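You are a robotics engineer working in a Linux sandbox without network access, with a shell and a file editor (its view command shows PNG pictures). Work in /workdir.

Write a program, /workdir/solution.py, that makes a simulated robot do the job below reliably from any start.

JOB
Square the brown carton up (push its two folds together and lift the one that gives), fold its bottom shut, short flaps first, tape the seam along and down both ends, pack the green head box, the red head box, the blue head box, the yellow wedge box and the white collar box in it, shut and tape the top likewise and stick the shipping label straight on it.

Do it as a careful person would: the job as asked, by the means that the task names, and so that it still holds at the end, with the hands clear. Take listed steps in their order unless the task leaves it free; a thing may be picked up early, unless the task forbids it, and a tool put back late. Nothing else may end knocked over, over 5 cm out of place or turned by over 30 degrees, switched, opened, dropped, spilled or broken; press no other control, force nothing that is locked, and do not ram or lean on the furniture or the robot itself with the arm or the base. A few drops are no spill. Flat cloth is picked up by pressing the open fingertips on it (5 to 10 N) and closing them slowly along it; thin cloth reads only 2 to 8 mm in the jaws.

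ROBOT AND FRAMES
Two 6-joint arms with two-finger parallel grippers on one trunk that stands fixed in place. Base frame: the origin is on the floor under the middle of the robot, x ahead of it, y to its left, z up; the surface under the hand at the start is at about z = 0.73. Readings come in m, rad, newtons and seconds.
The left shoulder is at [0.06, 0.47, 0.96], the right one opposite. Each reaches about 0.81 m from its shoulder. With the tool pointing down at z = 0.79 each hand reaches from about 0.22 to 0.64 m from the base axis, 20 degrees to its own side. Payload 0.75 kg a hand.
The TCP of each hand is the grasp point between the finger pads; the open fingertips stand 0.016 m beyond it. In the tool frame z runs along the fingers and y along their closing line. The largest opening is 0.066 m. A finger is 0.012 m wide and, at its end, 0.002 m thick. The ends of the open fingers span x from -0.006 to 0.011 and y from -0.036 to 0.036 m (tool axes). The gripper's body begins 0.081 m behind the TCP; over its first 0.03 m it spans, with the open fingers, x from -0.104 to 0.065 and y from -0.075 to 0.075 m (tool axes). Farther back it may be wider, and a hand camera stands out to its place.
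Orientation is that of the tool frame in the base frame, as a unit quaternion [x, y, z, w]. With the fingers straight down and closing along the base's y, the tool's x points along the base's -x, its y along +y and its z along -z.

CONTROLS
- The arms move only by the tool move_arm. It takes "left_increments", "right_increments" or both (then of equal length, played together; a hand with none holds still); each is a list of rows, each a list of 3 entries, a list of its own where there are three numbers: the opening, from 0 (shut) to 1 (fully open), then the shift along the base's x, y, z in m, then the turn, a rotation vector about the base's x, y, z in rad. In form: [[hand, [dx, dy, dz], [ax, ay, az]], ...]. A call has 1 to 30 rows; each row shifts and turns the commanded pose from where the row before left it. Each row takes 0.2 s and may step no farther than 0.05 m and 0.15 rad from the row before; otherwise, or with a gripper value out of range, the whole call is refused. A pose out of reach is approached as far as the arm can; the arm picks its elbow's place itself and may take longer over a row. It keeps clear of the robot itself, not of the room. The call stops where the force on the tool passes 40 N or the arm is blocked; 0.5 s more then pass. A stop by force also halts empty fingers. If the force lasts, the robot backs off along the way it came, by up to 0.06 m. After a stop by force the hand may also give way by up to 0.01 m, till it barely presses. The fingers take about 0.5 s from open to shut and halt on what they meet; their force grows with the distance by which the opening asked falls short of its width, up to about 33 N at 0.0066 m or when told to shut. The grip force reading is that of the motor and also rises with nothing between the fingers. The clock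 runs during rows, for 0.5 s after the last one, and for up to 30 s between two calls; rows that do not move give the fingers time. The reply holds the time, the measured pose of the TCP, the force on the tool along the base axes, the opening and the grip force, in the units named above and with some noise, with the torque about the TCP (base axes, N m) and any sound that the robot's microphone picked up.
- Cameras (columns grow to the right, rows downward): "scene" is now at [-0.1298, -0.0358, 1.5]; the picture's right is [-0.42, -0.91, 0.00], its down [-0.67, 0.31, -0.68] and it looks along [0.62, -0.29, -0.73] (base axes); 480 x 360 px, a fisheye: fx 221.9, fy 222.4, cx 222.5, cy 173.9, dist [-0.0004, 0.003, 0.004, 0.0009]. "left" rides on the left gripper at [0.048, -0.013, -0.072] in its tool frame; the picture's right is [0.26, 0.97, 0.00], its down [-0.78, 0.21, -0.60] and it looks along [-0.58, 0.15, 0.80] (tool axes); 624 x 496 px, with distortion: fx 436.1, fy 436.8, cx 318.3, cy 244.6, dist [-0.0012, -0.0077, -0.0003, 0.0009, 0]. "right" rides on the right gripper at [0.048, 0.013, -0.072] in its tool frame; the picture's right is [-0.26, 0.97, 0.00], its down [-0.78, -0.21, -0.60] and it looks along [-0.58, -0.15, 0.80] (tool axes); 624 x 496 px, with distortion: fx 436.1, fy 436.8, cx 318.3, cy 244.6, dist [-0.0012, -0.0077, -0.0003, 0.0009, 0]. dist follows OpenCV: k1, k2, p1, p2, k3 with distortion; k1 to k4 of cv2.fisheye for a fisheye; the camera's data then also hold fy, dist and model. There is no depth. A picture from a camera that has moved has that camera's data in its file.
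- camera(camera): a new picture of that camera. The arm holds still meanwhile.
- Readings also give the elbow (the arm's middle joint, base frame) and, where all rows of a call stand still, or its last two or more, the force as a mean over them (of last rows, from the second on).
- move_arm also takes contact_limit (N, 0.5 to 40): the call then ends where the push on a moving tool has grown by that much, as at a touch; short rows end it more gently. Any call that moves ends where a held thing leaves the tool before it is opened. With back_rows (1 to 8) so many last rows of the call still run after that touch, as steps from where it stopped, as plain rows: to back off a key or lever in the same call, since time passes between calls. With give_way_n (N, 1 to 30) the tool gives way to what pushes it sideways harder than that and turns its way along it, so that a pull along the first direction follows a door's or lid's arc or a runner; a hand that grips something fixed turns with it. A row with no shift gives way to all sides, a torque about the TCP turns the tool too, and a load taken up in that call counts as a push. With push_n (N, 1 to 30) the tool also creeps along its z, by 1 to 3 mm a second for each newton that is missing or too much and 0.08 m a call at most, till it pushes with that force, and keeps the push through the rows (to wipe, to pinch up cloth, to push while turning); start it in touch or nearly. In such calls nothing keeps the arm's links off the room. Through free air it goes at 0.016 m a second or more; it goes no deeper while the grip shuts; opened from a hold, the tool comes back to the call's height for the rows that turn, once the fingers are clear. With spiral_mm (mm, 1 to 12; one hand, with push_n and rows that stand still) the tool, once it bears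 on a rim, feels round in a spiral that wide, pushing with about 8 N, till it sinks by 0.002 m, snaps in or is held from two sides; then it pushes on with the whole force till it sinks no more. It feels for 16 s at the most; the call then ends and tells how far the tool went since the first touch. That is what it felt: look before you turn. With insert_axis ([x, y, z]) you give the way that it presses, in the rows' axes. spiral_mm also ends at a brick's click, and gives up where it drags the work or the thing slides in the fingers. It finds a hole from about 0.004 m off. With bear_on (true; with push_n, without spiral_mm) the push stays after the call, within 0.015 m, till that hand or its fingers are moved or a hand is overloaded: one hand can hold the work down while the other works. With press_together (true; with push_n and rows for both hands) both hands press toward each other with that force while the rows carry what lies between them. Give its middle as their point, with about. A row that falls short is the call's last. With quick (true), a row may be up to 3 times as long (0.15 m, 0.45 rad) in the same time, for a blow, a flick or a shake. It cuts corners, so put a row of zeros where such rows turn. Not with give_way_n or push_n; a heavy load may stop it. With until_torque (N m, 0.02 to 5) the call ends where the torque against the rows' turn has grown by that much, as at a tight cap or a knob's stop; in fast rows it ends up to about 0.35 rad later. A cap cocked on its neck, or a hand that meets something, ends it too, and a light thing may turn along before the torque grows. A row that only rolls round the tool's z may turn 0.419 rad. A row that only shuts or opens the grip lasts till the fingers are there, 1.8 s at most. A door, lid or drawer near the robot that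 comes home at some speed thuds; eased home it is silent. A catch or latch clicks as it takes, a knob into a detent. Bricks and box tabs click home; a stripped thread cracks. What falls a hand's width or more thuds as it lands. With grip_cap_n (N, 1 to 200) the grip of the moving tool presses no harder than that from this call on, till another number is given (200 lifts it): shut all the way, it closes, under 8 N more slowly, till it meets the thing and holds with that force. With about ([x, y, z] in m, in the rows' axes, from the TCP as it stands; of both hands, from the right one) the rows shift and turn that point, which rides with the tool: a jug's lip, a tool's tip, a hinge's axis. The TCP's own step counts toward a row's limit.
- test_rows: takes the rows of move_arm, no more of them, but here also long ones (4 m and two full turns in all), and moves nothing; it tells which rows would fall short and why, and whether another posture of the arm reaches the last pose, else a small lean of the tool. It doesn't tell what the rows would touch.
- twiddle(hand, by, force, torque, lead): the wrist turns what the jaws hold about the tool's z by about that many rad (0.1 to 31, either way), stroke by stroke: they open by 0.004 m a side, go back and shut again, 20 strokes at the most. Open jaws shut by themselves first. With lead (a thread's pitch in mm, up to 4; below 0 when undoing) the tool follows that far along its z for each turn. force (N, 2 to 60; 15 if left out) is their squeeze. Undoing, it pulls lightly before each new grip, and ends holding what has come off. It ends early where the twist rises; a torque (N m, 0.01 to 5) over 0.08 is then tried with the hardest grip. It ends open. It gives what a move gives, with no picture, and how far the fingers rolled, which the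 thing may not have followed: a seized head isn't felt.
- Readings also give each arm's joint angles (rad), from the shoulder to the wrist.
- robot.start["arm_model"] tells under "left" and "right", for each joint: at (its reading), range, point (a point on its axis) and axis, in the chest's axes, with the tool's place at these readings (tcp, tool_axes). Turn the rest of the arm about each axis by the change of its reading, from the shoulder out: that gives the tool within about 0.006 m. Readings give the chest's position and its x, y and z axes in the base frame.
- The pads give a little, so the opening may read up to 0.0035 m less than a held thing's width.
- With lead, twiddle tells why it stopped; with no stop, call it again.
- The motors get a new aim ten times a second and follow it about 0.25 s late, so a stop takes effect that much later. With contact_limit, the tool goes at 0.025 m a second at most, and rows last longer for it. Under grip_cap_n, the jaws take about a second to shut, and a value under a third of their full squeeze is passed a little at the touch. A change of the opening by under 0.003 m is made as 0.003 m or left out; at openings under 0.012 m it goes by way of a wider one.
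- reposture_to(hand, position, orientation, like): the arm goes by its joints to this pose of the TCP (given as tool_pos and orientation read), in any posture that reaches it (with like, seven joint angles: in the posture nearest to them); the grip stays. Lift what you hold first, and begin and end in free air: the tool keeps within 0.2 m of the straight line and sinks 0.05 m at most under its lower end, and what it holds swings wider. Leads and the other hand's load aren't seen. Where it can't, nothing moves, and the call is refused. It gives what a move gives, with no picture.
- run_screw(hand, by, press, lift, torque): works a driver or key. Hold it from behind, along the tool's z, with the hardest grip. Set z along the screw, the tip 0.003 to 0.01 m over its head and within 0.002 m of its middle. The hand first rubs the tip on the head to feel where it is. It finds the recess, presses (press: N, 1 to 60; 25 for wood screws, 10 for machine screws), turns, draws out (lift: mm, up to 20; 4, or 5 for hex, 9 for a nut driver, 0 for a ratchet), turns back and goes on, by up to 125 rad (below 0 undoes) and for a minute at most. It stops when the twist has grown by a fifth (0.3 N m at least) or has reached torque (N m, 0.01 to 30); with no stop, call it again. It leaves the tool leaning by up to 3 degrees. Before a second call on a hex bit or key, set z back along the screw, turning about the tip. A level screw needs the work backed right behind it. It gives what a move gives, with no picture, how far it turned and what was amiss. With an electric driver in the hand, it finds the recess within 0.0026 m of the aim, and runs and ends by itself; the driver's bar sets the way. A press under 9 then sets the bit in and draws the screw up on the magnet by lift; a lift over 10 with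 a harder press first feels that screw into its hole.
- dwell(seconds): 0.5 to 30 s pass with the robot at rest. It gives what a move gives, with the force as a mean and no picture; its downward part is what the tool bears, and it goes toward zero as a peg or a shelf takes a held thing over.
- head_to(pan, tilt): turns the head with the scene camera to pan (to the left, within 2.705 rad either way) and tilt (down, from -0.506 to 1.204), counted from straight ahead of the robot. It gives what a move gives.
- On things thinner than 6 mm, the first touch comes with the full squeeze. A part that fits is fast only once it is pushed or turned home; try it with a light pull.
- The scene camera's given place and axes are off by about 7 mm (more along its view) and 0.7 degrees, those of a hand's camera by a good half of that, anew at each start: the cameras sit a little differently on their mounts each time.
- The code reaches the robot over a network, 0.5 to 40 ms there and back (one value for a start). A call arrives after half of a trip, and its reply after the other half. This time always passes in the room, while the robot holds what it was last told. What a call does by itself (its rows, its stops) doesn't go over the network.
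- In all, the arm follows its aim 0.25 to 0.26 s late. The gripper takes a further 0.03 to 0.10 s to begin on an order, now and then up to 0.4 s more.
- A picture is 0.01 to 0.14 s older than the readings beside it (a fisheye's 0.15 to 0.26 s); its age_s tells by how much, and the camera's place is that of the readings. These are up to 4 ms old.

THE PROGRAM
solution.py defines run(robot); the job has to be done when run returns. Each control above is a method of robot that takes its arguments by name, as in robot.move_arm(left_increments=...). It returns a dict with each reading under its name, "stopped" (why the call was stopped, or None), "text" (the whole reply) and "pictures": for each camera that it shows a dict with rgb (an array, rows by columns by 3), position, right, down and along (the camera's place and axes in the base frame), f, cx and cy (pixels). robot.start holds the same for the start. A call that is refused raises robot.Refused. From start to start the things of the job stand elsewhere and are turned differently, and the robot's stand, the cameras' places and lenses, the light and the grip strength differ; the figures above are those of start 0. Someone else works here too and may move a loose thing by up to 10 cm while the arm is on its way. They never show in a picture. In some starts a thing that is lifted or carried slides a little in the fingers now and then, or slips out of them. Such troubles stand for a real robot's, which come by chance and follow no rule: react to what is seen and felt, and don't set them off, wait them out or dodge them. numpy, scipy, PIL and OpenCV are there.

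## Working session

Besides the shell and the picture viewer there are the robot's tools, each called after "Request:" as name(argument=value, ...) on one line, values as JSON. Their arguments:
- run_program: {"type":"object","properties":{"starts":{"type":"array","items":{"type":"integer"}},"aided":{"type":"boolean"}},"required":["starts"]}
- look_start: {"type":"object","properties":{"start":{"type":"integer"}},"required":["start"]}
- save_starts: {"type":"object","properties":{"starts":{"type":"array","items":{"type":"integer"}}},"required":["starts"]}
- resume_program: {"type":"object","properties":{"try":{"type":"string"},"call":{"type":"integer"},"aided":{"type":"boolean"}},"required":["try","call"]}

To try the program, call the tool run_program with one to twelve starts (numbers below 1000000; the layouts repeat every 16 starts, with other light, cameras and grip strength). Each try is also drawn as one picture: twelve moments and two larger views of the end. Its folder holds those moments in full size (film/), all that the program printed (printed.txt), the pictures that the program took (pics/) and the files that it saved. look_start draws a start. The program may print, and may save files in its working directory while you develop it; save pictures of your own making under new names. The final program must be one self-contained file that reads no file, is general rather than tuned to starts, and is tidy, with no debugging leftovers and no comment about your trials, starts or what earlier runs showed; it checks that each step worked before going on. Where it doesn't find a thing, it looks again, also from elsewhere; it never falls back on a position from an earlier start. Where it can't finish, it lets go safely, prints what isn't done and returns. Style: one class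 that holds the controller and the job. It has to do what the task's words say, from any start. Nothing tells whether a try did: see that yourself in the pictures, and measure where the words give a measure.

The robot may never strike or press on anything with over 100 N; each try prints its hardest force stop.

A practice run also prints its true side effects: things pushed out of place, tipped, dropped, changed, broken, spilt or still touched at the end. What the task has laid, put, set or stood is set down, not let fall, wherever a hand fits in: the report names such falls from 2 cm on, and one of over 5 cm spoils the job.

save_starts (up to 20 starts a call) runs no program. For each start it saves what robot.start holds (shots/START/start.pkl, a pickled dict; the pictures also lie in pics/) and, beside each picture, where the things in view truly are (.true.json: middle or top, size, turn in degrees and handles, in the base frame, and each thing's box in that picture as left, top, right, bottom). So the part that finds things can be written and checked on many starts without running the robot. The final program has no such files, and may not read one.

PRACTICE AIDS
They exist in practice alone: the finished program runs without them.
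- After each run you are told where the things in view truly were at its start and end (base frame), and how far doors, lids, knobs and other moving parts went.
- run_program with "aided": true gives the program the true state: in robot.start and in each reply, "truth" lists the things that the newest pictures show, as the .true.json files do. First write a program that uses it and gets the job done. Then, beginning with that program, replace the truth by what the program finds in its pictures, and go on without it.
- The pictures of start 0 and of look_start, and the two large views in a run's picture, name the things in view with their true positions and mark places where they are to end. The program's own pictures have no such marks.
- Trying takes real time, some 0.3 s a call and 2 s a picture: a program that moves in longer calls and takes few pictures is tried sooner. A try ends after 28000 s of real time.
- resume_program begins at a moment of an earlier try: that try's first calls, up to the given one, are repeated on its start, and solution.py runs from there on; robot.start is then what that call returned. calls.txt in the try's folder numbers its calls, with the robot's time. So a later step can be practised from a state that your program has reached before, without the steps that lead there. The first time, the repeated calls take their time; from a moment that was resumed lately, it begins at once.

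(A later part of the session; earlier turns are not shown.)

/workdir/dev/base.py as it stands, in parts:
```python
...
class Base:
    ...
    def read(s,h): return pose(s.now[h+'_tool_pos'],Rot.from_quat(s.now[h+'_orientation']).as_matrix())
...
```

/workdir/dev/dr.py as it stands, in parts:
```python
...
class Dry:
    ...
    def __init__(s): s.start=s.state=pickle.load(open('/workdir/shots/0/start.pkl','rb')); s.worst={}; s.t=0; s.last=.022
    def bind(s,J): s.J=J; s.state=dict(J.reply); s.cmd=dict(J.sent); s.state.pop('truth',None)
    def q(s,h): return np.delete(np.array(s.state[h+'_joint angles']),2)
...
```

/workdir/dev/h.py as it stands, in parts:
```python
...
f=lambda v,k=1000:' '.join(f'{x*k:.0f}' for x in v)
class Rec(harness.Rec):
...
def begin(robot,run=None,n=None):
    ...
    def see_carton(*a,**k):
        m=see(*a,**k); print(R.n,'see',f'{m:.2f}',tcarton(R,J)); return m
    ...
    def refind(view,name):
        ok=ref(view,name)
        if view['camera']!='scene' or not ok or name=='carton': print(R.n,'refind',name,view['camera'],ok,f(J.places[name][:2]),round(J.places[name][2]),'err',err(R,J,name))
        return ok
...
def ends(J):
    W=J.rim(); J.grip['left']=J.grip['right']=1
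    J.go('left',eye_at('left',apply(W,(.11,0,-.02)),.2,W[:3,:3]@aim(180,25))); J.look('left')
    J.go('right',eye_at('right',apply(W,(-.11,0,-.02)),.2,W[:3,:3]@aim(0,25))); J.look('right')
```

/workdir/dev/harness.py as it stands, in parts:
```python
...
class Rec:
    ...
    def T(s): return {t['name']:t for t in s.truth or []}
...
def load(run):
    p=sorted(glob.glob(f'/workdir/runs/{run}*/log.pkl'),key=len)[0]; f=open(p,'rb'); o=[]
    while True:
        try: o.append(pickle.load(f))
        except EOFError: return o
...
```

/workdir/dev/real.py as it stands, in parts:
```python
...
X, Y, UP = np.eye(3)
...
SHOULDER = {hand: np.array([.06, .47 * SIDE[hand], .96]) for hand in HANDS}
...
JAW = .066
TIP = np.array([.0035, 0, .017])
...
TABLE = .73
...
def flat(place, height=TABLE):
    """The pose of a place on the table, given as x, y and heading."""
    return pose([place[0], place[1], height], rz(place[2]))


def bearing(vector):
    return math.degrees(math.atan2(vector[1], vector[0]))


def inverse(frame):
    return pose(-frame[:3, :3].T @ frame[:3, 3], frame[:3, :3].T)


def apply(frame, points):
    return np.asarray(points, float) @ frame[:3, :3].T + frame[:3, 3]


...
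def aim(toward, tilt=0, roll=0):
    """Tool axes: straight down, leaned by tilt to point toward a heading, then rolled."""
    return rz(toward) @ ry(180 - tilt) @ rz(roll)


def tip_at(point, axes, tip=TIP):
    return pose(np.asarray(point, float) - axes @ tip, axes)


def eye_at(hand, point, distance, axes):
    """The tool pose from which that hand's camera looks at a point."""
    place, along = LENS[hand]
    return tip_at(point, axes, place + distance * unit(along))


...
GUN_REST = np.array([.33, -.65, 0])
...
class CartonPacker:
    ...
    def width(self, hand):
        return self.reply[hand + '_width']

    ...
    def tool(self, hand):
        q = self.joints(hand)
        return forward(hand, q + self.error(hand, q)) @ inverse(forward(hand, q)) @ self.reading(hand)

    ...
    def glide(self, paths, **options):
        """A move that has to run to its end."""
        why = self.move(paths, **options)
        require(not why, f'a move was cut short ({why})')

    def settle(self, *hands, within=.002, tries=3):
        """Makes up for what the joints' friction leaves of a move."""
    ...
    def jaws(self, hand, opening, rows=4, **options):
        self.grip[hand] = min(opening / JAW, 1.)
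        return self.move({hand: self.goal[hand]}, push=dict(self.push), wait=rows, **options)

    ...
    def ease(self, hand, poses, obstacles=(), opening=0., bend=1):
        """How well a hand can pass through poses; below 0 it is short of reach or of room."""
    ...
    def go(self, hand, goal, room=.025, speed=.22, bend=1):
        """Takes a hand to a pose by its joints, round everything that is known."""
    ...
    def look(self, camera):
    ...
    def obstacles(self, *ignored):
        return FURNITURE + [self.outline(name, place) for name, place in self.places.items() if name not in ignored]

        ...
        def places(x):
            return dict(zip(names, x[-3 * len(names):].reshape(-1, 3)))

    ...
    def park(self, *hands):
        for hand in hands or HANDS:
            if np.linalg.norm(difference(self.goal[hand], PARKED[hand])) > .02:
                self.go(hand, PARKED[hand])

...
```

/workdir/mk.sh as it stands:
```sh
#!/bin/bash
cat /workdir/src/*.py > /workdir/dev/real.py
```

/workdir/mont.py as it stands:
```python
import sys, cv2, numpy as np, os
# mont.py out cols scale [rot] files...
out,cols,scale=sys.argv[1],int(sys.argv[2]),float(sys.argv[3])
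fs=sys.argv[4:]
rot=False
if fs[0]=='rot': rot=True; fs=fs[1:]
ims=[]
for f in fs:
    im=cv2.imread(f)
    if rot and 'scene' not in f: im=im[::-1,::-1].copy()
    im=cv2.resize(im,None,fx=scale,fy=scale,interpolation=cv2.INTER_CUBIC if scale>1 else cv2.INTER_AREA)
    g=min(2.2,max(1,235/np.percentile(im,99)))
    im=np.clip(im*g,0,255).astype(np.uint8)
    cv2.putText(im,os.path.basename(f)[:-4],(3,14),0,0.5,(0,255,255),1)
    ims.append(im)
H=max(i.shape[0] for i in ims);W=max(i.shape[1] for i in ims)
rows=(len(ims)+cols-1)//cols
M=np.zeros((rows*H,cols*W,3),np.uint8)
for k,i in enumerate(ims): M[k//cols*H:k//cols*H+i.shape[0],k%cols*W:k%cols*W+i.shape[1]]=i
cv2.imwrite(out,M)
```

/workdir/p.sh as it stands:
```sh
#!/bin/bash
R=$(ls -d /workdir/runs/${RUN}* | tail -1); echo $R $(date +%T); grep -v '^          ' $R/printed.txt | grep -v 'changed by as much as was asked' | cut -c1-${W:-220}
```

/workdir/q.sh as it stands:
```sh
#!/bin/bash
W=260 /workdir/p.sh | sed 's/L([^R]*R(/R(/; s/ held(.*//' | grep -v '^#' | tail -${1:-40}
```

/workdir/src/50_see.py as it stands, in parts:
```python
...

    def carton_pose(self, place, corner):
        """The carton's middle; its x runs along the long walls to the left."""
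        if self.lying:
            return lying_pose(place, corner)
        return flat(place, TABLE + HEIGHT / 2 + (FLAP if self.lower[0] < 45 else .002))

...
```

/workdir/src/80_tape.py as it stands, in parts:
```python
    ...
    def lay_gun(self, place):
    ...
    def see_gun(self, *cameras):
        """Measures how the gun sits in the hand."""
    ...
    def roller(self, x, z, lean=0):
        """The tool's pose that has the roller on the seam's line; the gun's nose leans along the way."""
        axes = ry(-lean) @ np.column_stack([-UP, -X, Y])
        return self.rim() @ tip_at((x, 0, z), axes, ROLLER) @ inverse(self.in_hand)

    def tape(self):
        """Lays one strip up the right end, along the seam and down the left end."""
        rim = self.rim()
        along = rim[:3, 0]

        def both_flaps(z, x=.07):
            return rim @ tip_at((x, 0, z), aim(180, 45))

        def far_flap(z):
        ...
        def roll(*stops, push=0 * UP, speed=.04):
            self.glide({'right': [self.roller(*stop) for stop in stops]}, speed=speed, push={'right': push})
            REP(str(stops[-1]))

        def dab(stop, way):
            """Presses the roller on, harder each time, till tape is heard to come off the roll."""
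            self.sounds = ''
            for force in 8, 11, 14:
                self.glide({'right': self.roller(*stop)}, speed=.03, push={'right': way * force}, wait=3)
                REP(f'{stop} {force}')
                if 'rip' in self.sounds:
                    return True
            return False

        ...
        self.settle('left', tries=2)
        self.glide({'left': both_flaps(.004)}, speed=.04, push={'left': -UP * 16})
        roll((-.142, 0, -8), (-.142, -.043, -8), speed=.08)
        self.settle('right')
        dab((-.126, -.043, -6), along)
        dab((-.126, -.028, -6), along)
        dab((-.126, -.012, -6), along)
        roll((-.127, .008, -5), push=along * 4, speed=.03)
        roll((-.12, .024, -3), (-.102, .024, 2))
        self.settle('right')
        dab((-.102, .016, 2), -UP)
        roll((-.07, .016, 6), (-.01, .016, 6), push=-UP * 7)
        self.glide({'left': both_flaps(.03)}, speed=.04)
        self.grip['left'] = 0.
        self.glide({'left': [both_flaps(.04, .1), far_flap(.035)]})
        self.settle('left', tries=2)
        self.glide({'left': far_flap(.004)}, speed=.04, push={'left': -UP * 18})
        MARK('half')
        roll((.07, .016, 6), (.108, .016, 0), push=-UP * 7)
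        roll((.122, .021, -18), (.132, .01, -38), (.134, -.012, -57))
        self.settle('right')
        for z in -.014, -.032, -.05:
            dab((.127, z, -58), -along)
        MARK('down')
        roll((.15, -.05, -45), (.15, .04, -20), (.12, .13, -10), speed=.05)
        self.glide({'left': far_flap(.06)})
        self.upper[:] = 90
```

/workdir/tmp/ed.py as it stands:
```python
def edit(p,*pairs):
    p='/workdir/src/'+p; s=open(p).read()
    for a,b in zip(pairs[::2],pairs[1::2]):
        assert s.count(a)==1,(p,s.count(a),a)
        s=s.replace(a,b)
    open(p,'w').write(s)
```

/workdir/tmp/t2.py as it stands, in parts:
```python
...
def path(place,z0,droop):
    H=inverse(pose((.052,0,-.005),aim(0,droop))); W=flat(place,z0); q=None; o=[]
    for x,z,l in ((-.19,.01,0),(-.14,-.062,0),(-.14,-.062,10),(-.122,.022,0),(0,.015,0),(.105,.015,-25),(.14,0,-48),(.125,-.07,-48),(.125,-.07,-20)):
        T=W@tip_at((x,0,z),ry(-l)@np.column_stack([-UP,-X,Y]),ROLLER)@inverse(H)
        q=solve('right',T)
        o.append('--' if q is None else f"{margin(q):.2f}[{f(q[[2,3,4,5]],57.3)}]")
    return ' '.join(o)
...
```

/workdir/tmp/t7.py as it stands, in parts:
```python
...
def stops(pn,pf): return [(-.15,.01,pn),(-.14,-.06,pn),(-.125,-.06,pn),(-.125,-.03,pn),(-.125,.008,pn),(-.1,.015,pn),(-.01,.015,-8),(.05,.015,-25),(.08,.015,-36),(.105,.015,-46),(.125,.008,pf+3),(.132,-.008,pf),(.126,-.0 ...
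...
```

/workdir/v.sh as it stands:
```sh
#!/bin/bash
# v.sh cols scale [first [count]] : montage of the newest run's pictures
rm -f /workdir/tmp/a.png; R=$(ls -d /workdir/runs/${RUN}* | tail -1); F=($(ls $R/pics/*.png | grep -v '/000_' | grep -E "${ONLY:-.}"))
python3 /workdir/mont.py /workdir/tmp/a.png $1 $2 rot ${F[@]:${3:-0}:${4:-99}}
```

Request:
resume_program(try="083_start1", call=396, aided=true)

```text
start 1: the program ran to its end; ended at 910 s after 112 calls; force stops 0; side effects: none; picture: runs/084_start1/film.png
truly, at the start (base frame, m): brown carton middle [0.399, -0.112, 0.732], turned -81.0 degrees; green head box middle [0.565, 0.11, 0.745], turned -137.0 degrees; brown carton inside top [0.357, -0.118, 0.808], turned -81.0 degrees; red head box middle [0.257, 0.096, 0.746], turned 177.0 degrees; blue head box middle [0.283, 0.256, 0.747], turned -116.0 degrees; yellow wedge box middle [0.432, 0.091, 0.745], turned -81.0 degrees; white collar box middle [0.49, 0.265, 0.744], turned -105.0 degrees; shipping label middle [0.575, -0.041, 0.805], turned -110.0 degrees; brown carton back wall middle [0.423, -0.26, 0.741], turned to 178.0 degrees (shut 90.0, open 0.0); brown carton back bottom flap middle [0.338, -0.273, 0.741], turned to 0.0 degrees (shut 90.0, open 0.0); brown carton front bottom flap middle [0.314, -0.125, 0.732], turned to 0.0 degrees (shut 90.0, open 0.0); brown carton left wall middle [0.393, -0.077, 0.738], turned to 2.0 degrees (shut 90.0, open 0.0); brown carton left bottom flap middle [0.312, -0.09, 0.738], turned to 0.0 degrees (shut 90.0, open 0.0); brown carton back top flap middle [0.508, -0.246, 0.741], turned to 0.0 degrees (shut 90.0, open 0.0); brown carton front top flap middle [0.484, -0.098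, 0.732], turned to 0.0 degrees (shut 90.0, open 0.0); brown carton left top flap middle [0.475, -0.064, 0.738], turned to 0.0 degrees (shut 90.0, open 0.0)
truly, at the end (base frame, m): brown carton middle [0.369, -0.144, 0.78], turned -83.0 degrees; shipping label middle [0.575, -0.041, 0.805], turned -110.0 degrees; brown carton left top flap middle [0.286, -0.083, 0.824], turned to 90.0 degrees (shut 90.0, open 0.0); brown carton left wall middle [0.28, -0.045, 0.78], turned to 87.4 degrees (shut 90.0, open 0.0); brown carton left bottom flap middle [0.286, -0.083, 0.735], turned to 89.7 degrees (shut 90.0, open 0.0); brown carton right wall middle [0.306, -0.267, 0.78], turned to 87.4 degrees (shut 90.0, open 0.0); brown carton back top flap middle [0.255, -0.164, 0.828], turned to 90.3 degrees (shut 90.0, open 0.0); brown carton front top flap middle [0.331, -0.148, 0.828], turned to 90.3 degrees (shut 90.0, open 0.0); brown carton right top flap middle [0.3, -0.23, 0.82], turned to 96.6 degrees (shut 90.0, open 0.0); brown carton back wall middle [0.217, -0.168, 0.78], turned to 92.6 degrees (shut 90.0, open 0.0); brown carton back bottom flap middle [0.255, -0.164, 0.732], turned to 90.0 degrees (shut 90.0, open 0.0); brown carton right bottom flap middle [0.3, -0.23, 0.735], turned to 89.7 degrees (shut 90.0, open 0.0); red tape gun middle [0.441, -0.638, 0.759], turned 1.0 degrees; label feeder middle [0.599, -0.05, 0.767], turned -110.0 degrees; carton leaflet middle [0.707, -0.37, 0.863], turned -87.0 degrees
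truly, parts that move: brown carton back wall turns from 90 (shut) to 0 (open) degrees: 178 at the start, 92.5 to 178 on the way, 92.6 at the end; brown carton back bottom flap turns from 90 (shut) to 0 (open) degrees: 0 at the start, 0 to 90.5 on the way, 90 at the end; brown carton front bottom flap turns from 90 (shut) to 0 (open) degrees: 0 at the start, 0 to 90.4 on the way, 90.1 at the end; brown carton left wall turns from 90 (shut) to 0 (open) degrees: 2 at the start, 2 to 87.5 on the way, 87.4 at the end; brown carton left bottom flap turns from 90 (shut) to 0 (open) degrees: 0 at the start, 0 to 89.8 on the way, 89.7 at the end; brown carton back top flap turns from 90 (shut) to 0 (open) degrees: 0 at the start, -35.1 to 90.4 on the way, 90.3 at the end; brown carton front top flap turns from 90 (shut) to 0 (open) degrees: 0 at the start, -58.1 to 90.5 on the way, 90.3 at the end; brown carton left top flap turns from 90 (shut) to 0 (open) degrees: 0 at the start, -1.1 to 95.3 on the way, 90 at the end
25) w0 R(302 10 896) e(22 -17 -4) F(1 -6 8) w28 | roller(-14 26 18) psi-81 ax(6 97 23) est-true(33 -34 -58) held(37 -4 -16 a4 -29 -20)
492 (0.127, -0.05, -58) 11 L(344 -141 837) e(3 1 5) F(-2 2 26) w0 R(302 10 895) e(22 -16 -5) F(-0 -4 8) w28 | roller(-14 26 17) psi-81 ax(6 97 22) est-true(33 -34 -58) held(37 -4 -15 a4 -29 -19)
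493 (0.127, -0.05, -58) 14 L(344 -141 837) e(3 1 5) F(-1 0 26) w0 R(304 7 894) e(24 -19 -6) F(0 4 8) w28 | roller(-18 27 17) psi-81 ax(7 97 22) est-true(33 -34 -59) held(36 -4 -16 a3 -29 -19)
== down @493 t=873.8 real=417
495 (0.12, 0.13, -10) L(344 -141 837) e(3 1 5) F(-1 1 26) w0 R(307 -110 1126) e(-1 2 -13) F(2 4 -2) w21 | roller(42 34 117) psi-9 ax(-17 98 12) est-true(4 -30 0) held(41 -0 -15 a7 -32 -2)
== taped @496 t=882.8 real=443
501 laid L(297 549 1033) e(0 -1 -0) F(1 -0 -0) w0 R(389 -652 740) e(5 -2 2) F(1 0 1) w21 | roller(207 -450 -77) psi86 ax(7 -8 99) est-true(-24 -6 -73) held(39 -3 -10 a-5 -15 -0)
504 see 0.58 true?
== laid @504 t=901.4 real=480
                                                                                                                                                                                                                                                                                                                                                                                                                                                                                                                                                                                                                                                                                                                                                                                                                                                                                                                                                                                                                                                                                                                                                                                                                                                                                                                                                                                                                                                                                                                                                            .
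```

```bash
cd /workdir; RUN=084 W=210 ./p.sh | sed 's/R(21[56][^|]*|/|/; s/L(29[4-7] 5[45][^R]*R/R/; s/ held(.*//' | grep -v refind | tail -58 | head -46
```

```text
406 {'left': 100, 'right': 100} L(260 -2 824) e(3 -3 2) F(2 2 4) w0 R(275 -157 822) e(-5 4 -0) F(3 6 5) w0 | true(286 -76 780 h96 c87 t0) t[-32 98 -35 93] err(4 -1 0 h2) est c89 [-34 0 -34 0]
407 {'right': 150} L(260 -2 823) e(3 -3 2) F(1 2 5) w0 R(277 -175 798) e(-4 -2 -1) F(-2 8 9) w0 | true(286 -76 780 h96 c88 t0) t[-32 159 -35 93] err(4 -1 0 h2) est c89 [-34 0 -34 0]
409 {'right': 80} L(259 -3 823) e(2 -3 1) F(2 1 6) w0 R(274 -162 828) e(-6 1 -4) F(3 3 -1) w0 | true(286 -77 780 h96 c88 t0) t[-32 97 -35 94] err(4 -0 0 h2) est c89 [-34 0 -34 0]
411 see 0.93 true(286 -77 780 h96 c88 t0) t[-32 97 -35 94] err(2 2 -0 h-2) est c87 [-34 92 -34 92]
416 {'right': 20} L(259 -3 822) e(2 -3 0) F(3 -0 5) w0 R(352 -35 868) e(-2 -0 -4) F(5 2 -2) w0 | true(286 -77 780 h96 c88 t0) t[28 97 -35 95] err(2 2 -0 h-2) est c87 [-34 92 -34 92]
418 {'right': 50} L(256 -4 822) e(-0 -4 0) F(1 1 5) w0 R(333 -71 862) e(0 0 2) F(5 2 8) w0 | true(281 -79 780 h94 c88 t0) t[46 97 -35 95] err(7 4 -0 h0) est c87 [-34 92 -34 92]
419 {'right': 75} L(256 -4 822) e(-0 -4 0) F(1 1 5) w0 R(321 -74 841) e(0 -2 -3) F(2 2 7) w0 | true(281 -79 780 h94 c88 t0) t[80 97 -35 95] err(7 4 -0 h0) est c87 [-34 92 -34 92]
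420 {'right': 90} L(256 -4 822) e(-0 -4 0) F(-1 0 4) w0 R(319 -75 834) e(1 -2 2) F(-4 -3 23) w0 | true(281 -79 780 h94 c88 t0) t[90 97 -35 95] err(7 4 -0 h0) est c87 [-34 92 -34 92]
422 see 0.93 true(281 -79 780 h94 c88 t0) t[90 97 -35 90] err(3 3 -0 h-2) est c85 [53 92 -34 92]
428 {'left': 20} L(221 -113 872) e(4 1 0) F(-0 1 4) w0 R(319 -75 834) e(1 -2 3) F(-3 -4 22) w0 | true(281 -79 780 h94 c88 t0) t[90 97 27 90] err(3 2 -0 h-2) est c85 [53 92 -34 92]
431 {'left': 50} L(232 -80 856) e(-7 -2 -4) F(-10 2 6) w0 R(319 -75 834) e(1 -2 2) F(-2 -3 22) w0 | true(281 -79 780 h94 c88 t0) t[90 97 50 90] err(3 2 -0 h-2) est c85 [53 92 -34 92]
434 {'left': 75} L(254 -77 843) e(2 1 -1) F(1 -3 1) w0 R(319 -75 834) e(1 -2 2) F(-2 -3 24) w0 | true(281 -79 780 h94 c88 t0) t[90 97 78 90] err(3 2 -0 h-2) est c85 [53 92 -34 92]
435 {'left': 90} L(253 -77 833) e(-1 1 1) F(0 2 15) w0 R(319 -75 834) e(1 -2 2) F(-2 -5 23) w0 | true(281 -79 780 h94 c87 t0) t[90 97 90 90] err(3 2 -0 h-2) est c85 [53 92 -34 92]
437 {'left': 45, 'right': 45} L(247 -79 860) e(10 5 -3) F(-0 1 -1) w0 R(320 -70 853) e(-11 -2 -9) F(4 3 -1) w0 | true(281 -79 780 h94 c87 t0) t[65 97 58 89] err(3 2 -0 h-2) est c85 [53 92 53 92]
439 see 0.88 true(281 -79 780 h94 c87 t0) t[53 97 53 89] err(0 0 -0 h-1) est c87 [53 92 53 92]
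== shut @439 t=776.7 real=182
445 see 0.84 true(311 -234 780 h101 c87 t0) t[53 97 53 89] err(-1 1 -0 h0) est c89 [53 92 53 92]
== nudged @445 t=792.7 real=208
452 gripped L(278 -88 778) e(-2 0 -2) F(1 -2 -2) w66 R(396 -649 738) e(-1 -0 -1) F(-0 -0 3) w22 | roller(-492 -175 -69) psi-90 ax(-0 -0 100) est-true(2 15 -84)
453 swung L(278 -88 779) e(-2 0 -1) F(0 -2 -3) w66 R(438 -650 831) e(-1 -1 -2) F(0 0 -6) w22 | roller(-497 -206 -58) psi-21 ax(-10 -44 89) est-true(-0 4 -2)
== gun @454 t=806.5 real=234
457 see gun roller(-154 -3 14) psi-8 ax(-5 100 -0) est-true(-1 -2 -5)
== gun seen @457 t=816.9 real=258
462 (-0.142, -0.043, -8) L(293 -161 834) e(-3 3 2) F(-3 11 28) w65 R(361 -373 971) e(2 3 5) F(1 -1 -2) w22 | roller(-138 -3 -34) psi-8 ax(-2 100 0) est-true(-0 -2 -5)
   [465] heard rip
465 (-0.126, -0.043, -6) 8 L(293 -161 834) e(-3 3 2) F(-3 12 28) w65 R(353 -360 964) e(-3 5 -2) F(-1 -6 -4) w23 | roller(-126 3 -42) psi-9 ax(-4 100 -0) est-true(13 1 -3)
466 (-0.126, -0.028, -6) 8 L(293 -161 834) e(-3 3 2) F(-4 11 28) w65 R(354 -357 979) e(-3 8 -2) F(0 -4 -7) w24 | roller(-126 -2 -28) psi-10 ax(-7 100 -2) est-true(19 5 -2)
   [467] heard rip
467 (-0.126, -0.028, -6) 11 L(293 -161 834) e(-3 3 2) F(-4 11 28) w65 R(353 -355 981) e(-3 10 0) F(2 -5 -6) w24 | roller(-128 1 -25) psi-11 ax(-10 99 0) est-true(25 1 -1)
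468 (-0.126, -0.012, -6) 8 L(293 -161 834) e(-3 3 2) F(-4 11 28) w65 R(353 -355 996) e(-3 10 -1) F(0 -2 -8) w24 | roller(-126 -1 -11) psi-11 ax(-10 99 -2) est-true(23 4 -1)
   [469] heard rip
469 (-0.126, -0.012, -6) 11 L(293 -161 834) e(-3 3 2) F(-4 12 27) w65 R(352 -354 998) e(-4 11 1) F(2 -4 -6) w24 | roller(-127 -1 -9) psi-12 ax(-9 100 -2) est-true(26 5 -1)
470 (-0.127, 0.008, -5) L(293 -161 834) e(-3 3 2) F(-3 10 27) w65 R(355 -363 1015) e(-3 6 -1) F(0 1 -6) w23 | roller(-124 -10 7) psi-7 ax(-9 99 -7) est-true(12 12 0)
471 (-0.102, 0.024, 2) L(293 -161 834) e(-3 3 2) F(-3 10 27) w65 R(356 -369 1028) e(-0 -2 -2) F(2 2 -4) w22 | roller(-116 -9 20) psi-2 ax(-9 99 -7) est-true(13 11 2)
   [473] heard rip
473 (-0.102, 0.016, 2) 8 L(293 -161 834) e(-3 3 2) F(-3 12 28) w65 R(354 -373 1010) e(-3 -6 -11) F(1 -2 -2) w23 | roller(-126 -4 1) psi-4 ax(-4 100 -5) est-true(14 13 3)
   [474] heard rip
474 (-0.01, 0.016, 6) L(293 -161 834) e(-3 3 2) F(-5 13 28) w65 R(347 -316 1003) e(5 -26 -15) F(3 -15 -6) w33 | roller(-128 10 -6) psi-21 ax(-20 98 7) est-true(72 -6 2)
== half @479 t=847.5 real=341
   [480] heard rip
480 (0.108, 0.016, 0) L(342 -140 837) e(1 1 5) F(-4 4 26) w0 R(329 -176 1015) e(13 -21 -7) F(1 -11 6) w42 | roller(-114 5 15) psi-33 ax(-25 95 17) est-true(105 -17 -8)
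   [481] heard snap
481 (0.134, -0.012, -57) L(343 -140 837) e(2 1 5) F(-2 3 26) w0 R(281 30 953) e(1 -3 12) F(0 -8 1) w22 | roller(35 16 16) psi-63 ax(-7 100 5) est-true(18 -17 -16)
485 (0.127, -0.014, -58) 8 L(343 -140 837) e(2 1 5) F(-2 2 26) w0 R(294 17 929) e(14 -10 -7) F(0 7 -0) w24 | roller(6 17 17) psi-71 ax(-1 99 11) est-true(27 -19 -33)
486 (0.127, -0.014, -58) 11 L(343 -140 837) e(2 1 5) F(-1 2 25) w0 R(298 12 926) e(17 -15 -10) F(1 9 -0) w24 | roller(-1 18 16) psi-72 ax(2 99 11) est-true(26 -21 -33)
487 (0.127, -0.014, -58) 14 L(344 -140 837) e(2 1 5) F(-2 2 25) w0 R(304 6 925) e(23 -21 -11) F(-1 -1 -1) w24 | roller(-8 16 17) psi-72 ax(4 99 11) est-true(26 -21 -34)
```

```bash
cd /workdir/tmp && python3 - <<'E'
from ed import edit
edit('80_tape.py',"roll((-.12, .024, -3), (-.102, .024, 2))","roll((-.12, .026, -3), (-.084, .026, 2))","dab((-.102, .016, 2), -UP)","dab((-.084, .016, 2), -UP)",
"roll((-.07, .016, 6), (-.01, .016, 6), push=-UP * 7)","roll((-.06, .016, 6), (-.01, .016, 6), push=-UP * 8)",
"roll((.07, .016, 6), (.108, .016, 0), push=-UP * 7)","roll((.07, .016, 6), (.108, .016, 0), push=-UP * 8)",
"for z in -.014, -.032, -.05:","for z in -.014, -.036:","for force in 8, 11, 14:","for force in 9, 12, 14:")
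E
cd /workdir && ./mk.sh && cat > dev/x.py <<'E'
from h import *
def run(robot):
    R,J,mark,rep=begin(robot,'084_start1',454)
    J.tape(); mark('taped'); J.park('left'); J.lay_gun(GUN_REST); J.see_carton(); mark('laid'); ends(J)
E
python3 dev/dr.py; grep -h -o '"name": "[^"]*label[^}]*}' shots/0/pics/*scene*.true.json | head; python3 - <<'E'
import json,glob
for s in range(16):
    fs=glob.glob(f'/workdir/shots/{s}/pics/*scene*.true.json')
    d=json.load(open(fs[0])); d=d if isinstance(d,list) else d.get('things',d)
    print(s,[(t['name'][:8],[round(v*1000) for v in t.get('centre',t.get('middle'))],round(t['yaw']+90)) for t in d if 'label' in t['name']])
print([t for t in d if 'label' in t['name']])
E
```

```text
dry ok 94.89999999999999

tight tape:1581 left 0.05 [ 49.  67.  42.  61.  65. -93.]
tight tape:1590 left 0.1 [ 49.  64.  42.  61.  66. -92.]
"name": "shipping label", "centre": [0.585, -0.045, 0.805], "size": [0.076, 0.114, 0.0], "yaw": -90.0, "tilt": 0, "foot_top_z": [0.804, 0.806], "box": [148, 165, 170, 188]}
0 [('shipping', [585, -45, 805], 0)]
1 [('shipping', [575, -41, 805], -20)]
2 [('shipping', [579, -57, 805], -30), ('label fe', [601, -71, 767], -30)]
3 [('shipping', [575, -70, 805], -31), ('label fe', [597, -84, 767], -31)]
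4 [('shipping', [580, -177, 805], -9)]
5 [('shipping', [587, -112, 805], 20), ('label fe', [611, -103, 767], 20)]
6 [('shipping', [619, -128, 805], -39)]
7 [('shipping', [590, -64, 805], 11)]
8 [('shipping', [553, -187, 805], 2)]
9 [('shipping', [535, -45, 805], 0), ('label fe', [561, -45, 767], 0)]
10 [('shipping', [571, -14, 805], -36)]
11 [('shipping', [585, -95, 805], 0)]
12 [('shipping', [585, -45, 805], 0)]
13 [('shipping', [585, 5, 805], 0)]
14 [('shipping', [624, -118, 805], 1)]
15 [('shipping', [618, 74, 805], 26), ('label fe', [641, 85, 767], 26)]
[{'name': 'shipping label', 'centre': [0.618, 0.074, 0.805], 'size': [0.076, 0.114, 0.0], 'yaw': -64.0, 'tilt': 0, 'foot_top_z': [0.804, 0.806], 'box': [206, 56, 232, 75]}, {'name': 'label feeder', 'centre': [0.641, 0.085, 0.767], 'size': [0.12, 0.118, 0.075], 'yaw': -64.0, 'tilt': 0, 'foot_top_z': [0.73, 0.805], 'box': [198, 52, 233, 83]}]
```

Request:
resume_program(try="084_start1", call=454, aided=true)

```text
start 1: the program ran to its end; ended at 900 s after 44 calls; force stops 0; side effects: none; picture: runs/085_start1/film.png
truly, at the start (base frame, m): brown carton middle [0.399, -0.112, 0.732], turned -81.0 degrees; green head box middle [0.565, 0.11, 0.745], turned -137.0 degrees; brown carton inside top [0.357, -0.118, 0.808], turned -81.0 degrees; red head box middle [0.257, 0.096, 0.746], turned 177.0 degrees; blue head box middle [0.283, 0.256, 0.747], turned -116.0 degrees; yellow wedge box middle [0.432, 0.091, 0.745], turned -81.0 degrees; white collar box middle [0.49, 0.265, 0.744], turned -105.0 degrees; shipping label middle [0.575, -0.041, 0.805], turned -110.0 degrees; brown carton back wall middle [0.423, -0.26, 0.741], turned to 178.0 degrees (shut 90.0, open 0.0);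 brown carton back bottom flap middle [0.338, -0.273, 0.741], turned to 0.0 degrees (shut 90.0, open 0.0); brown carton front bottom flap middle [0.314, -0.125, 0.732], turned to 0.0 degrees (shut 90.0, open 0.0); brown carton left wall middle [0.393, -0.077, 0.738], turned to 2.0 degrees (shut 90.0, open 0.0); brown carton left bottom flap middle [0.312, -0.09, 0.738], turned to 0.0 degrees (shut 90.0, open 0.0); brown carton back top flap middle [0.508, -0.246, 0.741], turned to 0.0 degrees (shut 90.0, open 0.0); brown carton front top flap middle [0.484, -0.098, 0.732], turned to 0.0 degrees (shut 90.0, open 0.0); brown carton left top flap middle [0.475, -0.064, 0.738], turned to 0.0 degrees (shut 90.0, open 0.0)
truly, at the end (base frame, m): brown carton middle [0.386, -0.217, 0.78], turned -79.0 degrees; shipping label middle [0.575, -0.041, 0.805], turned -110.0 degrees; brown carton right wall middle [0.331, -0.344, 0.78], turned to 87.4 degrees (shut 90.0, open 0.0); brown carton left wall middle [0.29, -0.125, 0.78], turned to 87.4 degrees (shut 90.0, open 0.0); brown carton left top flap middle [0.299, -0.162, 0.824], turned to 90.0 degrees (shut 90.0, open 0.0); brown carton right top flap middle [0.323, -0.307, 0.82], turned to 96.6 degrees (shut 90.0, open 0.0); brown carton right bottom flap middle [0.323, -0.307, 0.735], turned to 89.7 degrees (shut 90.0, open 0.0); brown carton left bottom flap middle [0.299, -0.162, 0.735], turned to 89.7 degrees (shut 90.0, open 0.0); brown carton back top flap middle [0.273, -0.245, 0.828], turned to 90.1 degrees (shut 90.0, open 0.0); brown carton front top flap middle [0.348, -0.224, 0.828], turned to 90.3 degrees (shut 90.0, open 0.0); brown carton back wall middle [0.236, -0.252, 0.78], turned to 92.6 degrees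 (shut 90.0, open 0.0); brown carton back bottom flap middle [0.273, -0.245, 0.732], turned to 90.0 degrees (shut 90.0, open 0.0); red tape gun middle [0.433, -0.638, 0.759], turned 1.0 degrees; brown carton front bottom flap middle [0.348, -0.224, 0.732], turned to 90.0 degrees (shut 90.0, open 0.0); label feeder middle [0.599, -0.05, 0.767], turned -110.0 degrees; carton leaflet middle [0.707, -0.37, 0.863], turned -87.0 degrees
truly, parts that move: brown carton back wall turns from 90 (shut) to 0 (open) degrees: 178 at the start, 92.5 to 178 on the way, 92.6 at the end; brown carton back bottom flap turns from 90 (shut) to 0 (open) degrees: 0 at the start, 0 to 90 on the way, 90 at the end; brown carton front bottom flap turns from 90 (shut) to 0 (open) degrees: 0 at the start, 0 to 90 on the way, 90 at the end; brown carton left wall turns from 90 (shut) to 0 (open) degrees: 2 at the start, 2 to 87.4 on the way, 87.4 at the end; brown carton left bottom flap turns from 90 (shut) to 0 (open) degrees: 0 at the start, 0 to 89.8 on the way, 89.7 at the end; brown carton back top flap turns from 90 (shut) to 0 (open) degrees: 0 at the start, -35.1 to 90.4 on the way, 90.1 at the end; brown carton front top flap turns from 90 (shut) to 0 (open) degrees: 0 at the start, -32.5 to 90.5 on the way, 90.3 at the end; brown carton left top flap turns from 90 (shut) to 0 (open) degrees: 0 at the start, -1.1 to 95.3 on the way, 90 at the end
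ue(3 -14 -7) held(46 -4 -10 a-2 -34 -1)
482 (0.127, -0.036, -58) 12 L(344 -140 837) e(3 1 5) F(-1 2 26) w0 R(280 34 935) e(-1 5 19) F(-2 16 12) w22 | roller(128 7 -6) psi-61 ax(3 100 -3) est-true(3 -15 -7) held(46 -4 -10 a-2 -34 -1)
483 (0.127, -0.036, -58) 14 L(344 -140 837) e(3 1 5) F(-2 1 26) w0 R(279 33 933) e(-2 5 18) F(-3 18 12) w22 | roller(128 6 -7) psi-61 ax(2 100 -3) est-true(1 -15 -5) held(47 -4 -10 a-1 -34 -0)
== down @483 t=863.6 real=152
   [484] heard snap
485 (0.12, 0.13, -10) L(345 -140 837) e(3 1 5) F(0 -1 27) w0 R(306 -110 1135) e(-1 2 -5) F(0 3 -4) w22 | roller(127 12 131) psi-9 ax(-1 100 3) est-true(-6 -8 -5) held(50 -0 -8 a1 -36 1)
== taped @486 t=872.7 real=180
491 laid L(296 549 1033) e(-0 -1 0) F(1 1 1) w0 R(389 -652 742) e(6 -2 4) F(2 -0 -0) w22 | roller(-489 -173 -70) psi-78 ax(-1 -4 100) est-true(-0 14 -77) held(49 -1 -5 a-0 -13 -1)
494 see 0.85 true(311 -235 780 h101 c87 t0) t[90 ? 90 ?] err(-0 0 -0 h0) est c90 [90 90 90 90]
== laid @494 t=891.4 real=216
                                                                                                                                                                                                                                                                                                                                                                                                                                                                                                                                                                                                                                                                                                                                                                                                                                                                                                                                                                                                                                                                                                                                                                                                                                                                                                                                                                                                                                                          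                                                                                                  .
```

```bash
cd /workdir; RUN=085 ./q.sh 40 | head -30; RUN=085 ONLY='left|right' ./v.sh 2 1
```

```text
/workdir/runs/085_start1 18:17:02
457 see gun roller(-155 -3 14) psi-9 ax(-4 100 0) est-true(0 -1 -5)
== gun seen @457 t=817.4 real=24
461 (-0.142, -0.043, -8) R(361 -374 972) e(3 2 5) F(-0 -0 -2) w22 | roller(-138 -3 -34) psi-8 ax(-2 100 -0) est-true(-1 -3 -5)
   [463] heard rip
463 (-0.126, -0.043, -6) 9 R(353 -358 965) e(-3 8 -1) F(-2 -5 -5) w24 | roller(-126 5 -41) psi-10 ax(-8 100 2) est-true(18 -2 -3)
464 (-0.126, -0.028, -6) 9 R(353 -355 980) e(-3 10 -1) F(2 -3 -7) w24 | roller(-126 1 -26) psi-11 ax(-8 100 -0) est-true(21 3 -2)
   [465] heard rip
465 (-0.126, -0.028, -6) 12 R(354 -352 983) e(-3 13 1) F(1 -5 -6) w25 | roller(-128 4 -24) psi-12 ax(-13 99 2) est-true(29 -2 -2)
466 (-0.126, -0.012, -6) 9 R(352 -350 997) e(-4 15 -0) F(0 -2 -7) w25 | roller(-128 4 -9) psi-13 ax(-16 99 2) est-true(31 -0 -2)
   [467] heard rip
467 (-0.126, -0.012, -6) 12 R(352 -351 998) e(-4 15 1) F(2 -4 -7) w25 | roller(-128 4 -8) psi-12 ax(-16 99 2) est-true(31 -0 -2)
468 (-0.127, 0.008, -5) R(355 -362 1017) e(-2 8 -0) F(-0 1 -7) w22 | roller(-123 -10 8) psi-7 ax(-9 99 -7) est-true(13 12 0)
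469 (-0.084, 0.026, 2) R(353 -349 1032) e(-1 -0 0) F(-2 -2 -5) w22 | roller(-95 -8 24) psi-2 ax(-10 99 -7) est-true(13 10 2)
   [470] heard rip
470 (-0.084, 0.016, 2) 9 R(354 -349 1026) e(1 0 4) F(2 -1 12) w22 | roller(-98 -5 17) psi-2 ax(-11 99 -5) est-true(14 2 3)
   [471] heard rip, rip
471 (-0.01, 0.016, 6) R(342 -291 1019) e(0 -2 1) F(-1 -3 6) w22 | roller(-16 -1 16) psi4 ax(7 100 0) est-true(5 2 1)
== half @476 t=846.0 real=101
   [477] heard rip, rip, rip
477 (0.108, 0.016, 0) R(318 -159 1023) e(2 -4 -0) F(0 -2 6) w22 | roller(103 8 16) psi-1 ax(-7 100 2) est-true(2 -8 -1)
478 (0.134, -0.012, -57) R(280 31 944) e(1 -1 4) F(-0 -5 -3) w22 | roller(134 6 -5) psi-57 ax(2 100 -2) est-true(2 -4 -6)
   [480] heard rip
480 (0.127, -0.014, -58) 9 R(279 30 940) e(-2 2 3) F(-0 14 -3) w22 | roller(128 9 -6) psi-59 ax(5 100 -5) est-true(1 -10 -4)
481 (0.127, -0.036, -58) 9 R(279 33 935) e(-2 5 20) F(-1 17 11) w22 | roller(127 8 -6) psi-61 ax(3 100 -4) est-true(3 -14 -7)
482 (0.127, -0.036, -58) 12 R(280 34 935) e(-1 5 19) F(-2 16 12) w22 | roller(128 7 -6) psi-61 ax(3 100 -3) est-true(3 -15 -7)
483 (0.127, -0.036, -58) 14 R(279 33 933) e(-2 5 18) F(-3 18 12) w22 | roller(128 6 -7) psi-61 ax(2 100 -3) est-true(1 -15 -5)
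== down @483 t=863.6 real=152
   [484] heard snap
485 (0.12, 0.13, -10) R(306 -110 1135) e(-1 2 -5) F(0 3 -4) w22 | roller(127 12 131) psi-9 ax(-1 100 3) est-true(-6 -8 -5)
```

View /workdir/tmp/a.png

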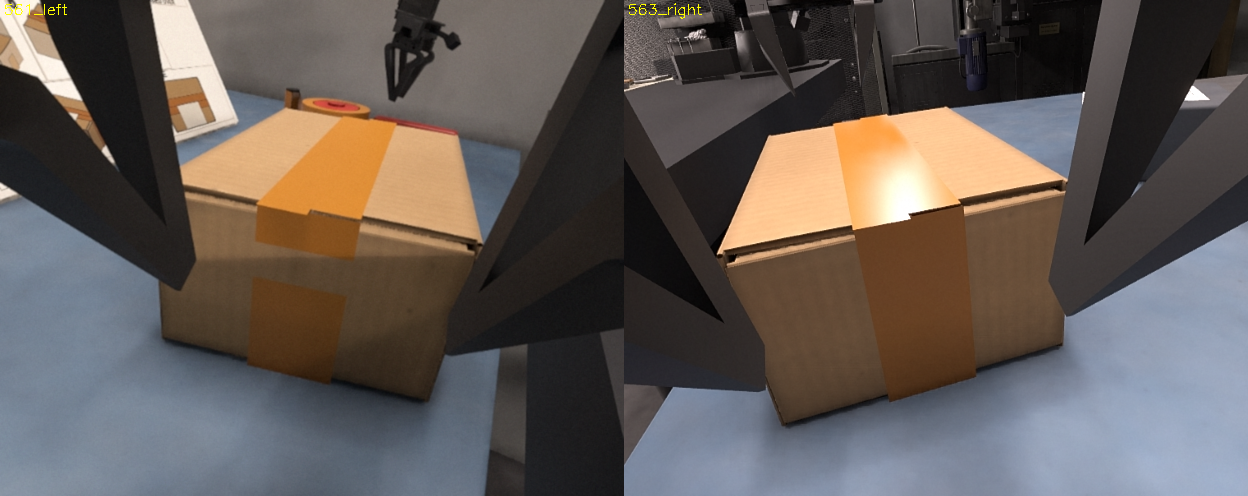

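```bash
cd /workdir && python3 - <<'E'
import cv2
im=cv2.imread('/workdir/runs/085_start1/film.png'); cv2.imwrite('/workdir/tmp/a.png',cv2.resize(im[600:,:],None,fx=1.2,fy=1.2,interpolation=cv2.INTER_CUBIC))
import sys; sys.path.insert(0,'dev')
from h import *
for n,name,kw,r in load('085_start1'):
    last=r.get('truth') or globals().get('last')
    if 'truth' in r:
        for t in r['truth']:
            if 'goal' in str(t): print(n,t)
E
```

```text
(no output)
```

View /workdir/tmp/a.png

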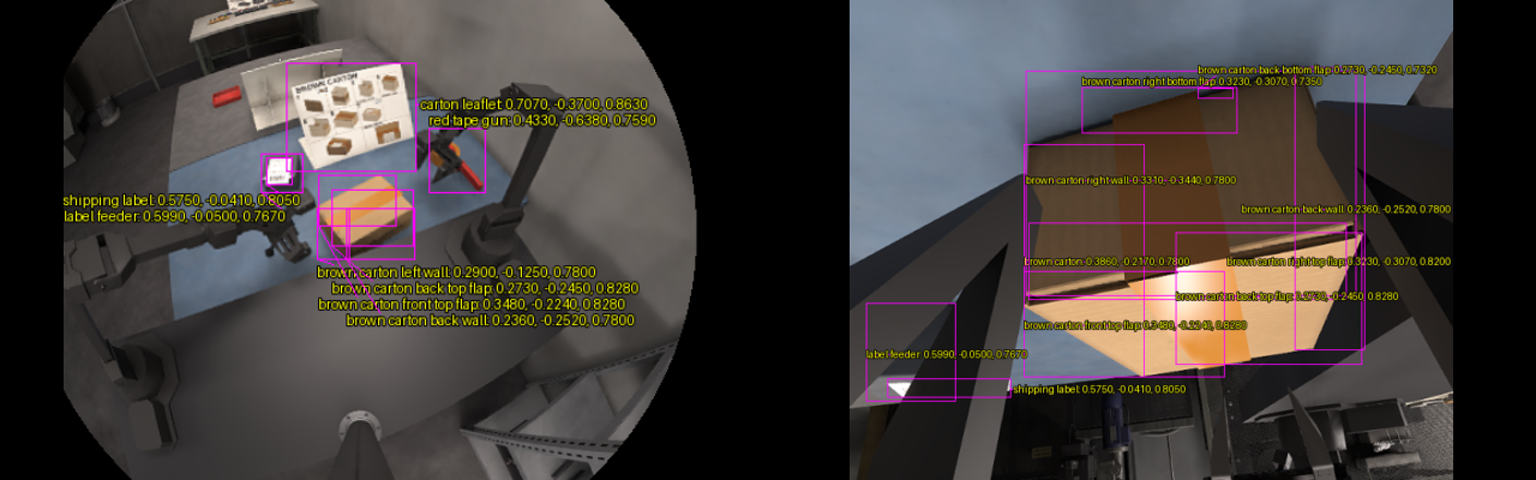

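```bash
cd /workdir/tmp && python3 - <<'E'
s=open('/workdir/src/80_tape.py').read()
a=s.index("    def tape(self):")
s=s[:a]+'''    def roll(self, *stops, push=0 * UP, speed=.04, wait=0):
        """Takes the roller through stops; tells whether tape was heard to come off the roll."""
        before = self.sounds.count('rip')
        self.glide({'right': [self.roller(*stop) for stop in stops]}, speed=speed, push={'right': push}, wait=wait)
        REP(f'{stops[-1]} {np.linalg.norm(push):.0f}')
        return self.sounds.count('rip') > before

    def dab(self, stop, way, forces=(9, 12, 14)):
        """Presses the roller on, harder each time, till the tape takes."""
        return any(self.roll(stop, push=way * force, speed=.03, wait=3) for force in forces)

    def tape(self):
        """Lays a strip up the right end, along the seam and down the left end; tells whether it is whole."""
        rim = self.rim()
        along = rim[:3, 0]

        def both_flaps(z, x=.07):
            return rim @ tip_at((x, 0, z), aim(180, 45))

        def far_flap(z):
            return rim @ tip_at((.084, -.048, z), aim(139, 59))

        self.grip['left'] = 1.
        self.go('right', self.roller(-.155, .01, -8))
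        self.go('left', both_flaps(.09))
        self.see_gun('scene')
        self.glide({'left': both_flaps(.07)})
        self.settle('left', tries=2)
        self.glide({'left': both_flaps(.004)}, speed=.04, push={'left': -UP * 16})
        self.roll((-.142, 0, -8), (-.142, -.048, -8), speed=.08)
        self.settle('right')
        self.sounds = ''
        took = [any(self.dab((-.126, z, -6), along, (9, 12)) for z in (-.048, -.04))]
        took.append(any([self.dab((-.126, z, -6), along) for z in (-.028, -.014)]))
        self.roll((-.127, .008, -5), push=along * 4, speed=.03)
        self.roll((-.12, .026, -3), (-.084, .026, 2))
        self.settle('right')
        took.append(self.dab((-.084, .016, 2), -UP))
        took.append(self.roll((-.06, .016, 6), (-.01, .016, 6), push=-UP * 8))
        self.glide({'left': both_flaps(.03)}, speed=.04)
        self.grip['left'] = 0.
        self.glide({'left': [both_flaps(.04, .1), far_flap(.035)]})
        self.settle('left', tries=2)
        self.glide({'left': far_flap(.004)}, speed=.04, push={'left': -UP * 18})
        took.append(self.roll((.07, .016, 6), (.108, .016, 0), push=-UP * 8))
        self.roll((.122, .021, -18), (.133, .01, -38), (.136, -.02, -57))
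        self.settle('right', within=.003)
        took.append(self.dab((.127, -.02, -57), -along))
        self.roll((.135, -.022, -57), (.135, -.038, -57))
        self.settle('right', within=.003, tries=2)
        took.append(self.dab((.127, -.038, -57), -along))
        self.roll((.127, -.05, -57), push=-along * 10, speed=.02, wait=2)
        whole = all(took) and 'snap' not in self.sounds
        print('#took', took, whole)
        self.roll((.15, -.05, -45), (.15, .04, -20), (.12, .13, -10), speed=.05)
        self.glide({'left': far_flap(.06)})
        self.upper[:] = 90
        return whole
'''
open('/workdir/src/80_tape.py','w').write(s)
E
cd /workdir && ./mk.sh && cat > dev/x.py <<'E'
from h import *
def A(robot):
    R,J,mark,rep=begin(robot,'084_start1',454)
    J.tape(); mark('taped'); J.park('left'); J.lay_gun(GUN_REST); J.see_carton(); mark('laid'); ends(J)
def B(robot):
    R,J,mark,rep=begin(robot,'085_start1',494)
    def lab(tag):
        t=R.T().get('shipping label'); T=J.tool('left')
        print(R.n,tag,f(apply(T,TIP)),f(J.reply['left_wrist_force'],1),round(J.width('left')*1000,1),t and (f(t['centre']),f(t['size']),t['yaw'],t['tilt'],t['foot_top_z'],f(apply(inverse(T),t['centre']))))
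    p=J.places['label']; J.grip['left']=1
    J.go('left',eye_at('left',apply(flat(p),(-.02,0,.075)),.22,aim(p[2],15))); J.refind(J.look('left'),'label')
    L=flat(J.places['label'],TABLE+.075)
    def G(x,z=0,tilt=14): return L@tip_at((x,0,z),aim(0,90-tilt,ROLL_))
    ROLL_=max((90,-90),key=lambda r:J.ease('left',[L@tip_at((x,0,0),aim(0,76,r)) for x in (-.09,-.04)],J.obstacles('label'),.03)); print('#',ROLL_)
    J.grip['left']=.5; J.go('left',G(-.085,.003),room=.012); J.settle('left')
    J.go('right',eye_at('right',apply(L,(-.05,0,0)),.24,aim(60,25))); J.look('right'); mark('before')
    J.glide({'left':G(-.039,-.002)},speed=.05); J.settle('left'); lab('in'); J.look('right')
    J.jaws('left',0); lab('shut'); J.look('right'); mark('pinched')
    for x,z in (-.041,.01),(-.048,.025),(-.06,.045),(-.08,.065),(-.11,.085):
        J.glide({'left':G(x,z)},speed=.04); J.look('right'); lab((x,z))
    mark('lifted')
def run(robot):
    if 'Dry' in str(robot): return globals()[os.environ.get('X','A')](robot)
    (A if robot.start['time_s']<850 else B)(robot)
E
sed -i "s/s.state=dict(J.reply); s.cmd/s.state=dict(J.reply,heard='rip'); s.cmd/" dev/dr.py; python3 dev/dr.py; X=B python3 dev/dr.py
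```

```text
dry ok 82.70000000000002
#took [True, True, True, True, True, True, True] True
tight tape:1577 left 0.05 [ 49.  67.  42.  61.  65. -93.]
tight tape:1589 left 0.1 [ 49.  64.  42.  61.  66. -92.]
Traceback (most recent call last):
  File "/workdir/dev/dr.py", line 41, in <module>
    with contextlib.redirect_stdout(b): x.run(D)
                                        ~~~~~^^^
  File "/workdir/dev/x.py", line 23, in run
    if 'Dry' in str(robot): return globals()[os.environ.get('X','A')](robot)
                                   ~~~~~~~~~~~~~~~~~~~~~~~~~~~~~~~~~~^^^^^^^
  File "/workdir/dev/x.py", line 11, in B
    J.go('left',eye_at('left',apply(flat(p),(-.02,0,.075)),.22,aim(p[2],15))); J.refind(J.look('left'),'label')
    ~~~~^^^^^^^^^^^^^^^^^^^^^^^^^^^^^^^^^^^^^^^^^^^^^^^^^^^^^^^^^^^^^^^^^^^^^
  File "/workdir/dev/real.py", line 796, in go
    require(margin(end) > 0, f'the {hand} hand cannot reach {goal[:3, 3].round(2)}')
    ~~~~~~~^^^^^^^^^^^^^^^^^^^^^^^^^^^^^^^^^^^^^^^^^^^^^^^^^^^^^^^^^^^^^^^^^^^^^^^^^
  File "/workdir/dev/real.py", line 567, in require
    raise RuntimeError(failure)
RuntimeError: the left hand cannot reach [ 0.46 -0.02  0.88]
```

```bash
cd /workdir/tmp && python3 - <<'E'
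from ed import edit
edit('50_see.py',"    def carton_pose(self","""    def peer(self, hand, point, distance=.25):
        \"\"\"Takes a hand's camera to where it looks at a point as steeply as it can; returns that view.\"\"\"
        toward = bearing(point - SHOULDER[hand])
        poses = [eye_at(hand, point, distance, aim(toward + turn, tilt)) for tilt in (-5, 10, 25) for turn in (0, 30, -30)]
        self.grip[hand] = 1.
        self.go(hand, max(poses, key=lambda frame: min(self.ease(hand, [frame], self.obstacles(), JAW), .15)))
        return self.look(hand)

    def carton_pose(self""")
E
cd /workdir && ./mk.sh && python3 - <<'E'
s=open('dev/x.py').read()
s=s.replace("J.go('left',eye_at('left',apply(flat(p),(-.02,0,.075)),.22,aim(p[2],15))); J.refind(J.look('left'),'label')","J.refind(J.peer('left',apply(flat(p),(-.02,0,.075)),.22),'label')")
open('dev/x.py','w').write(s)
E
X=B python3 dev/dr.py
```

```text
dry ok 24.700000000000003
# -90
```

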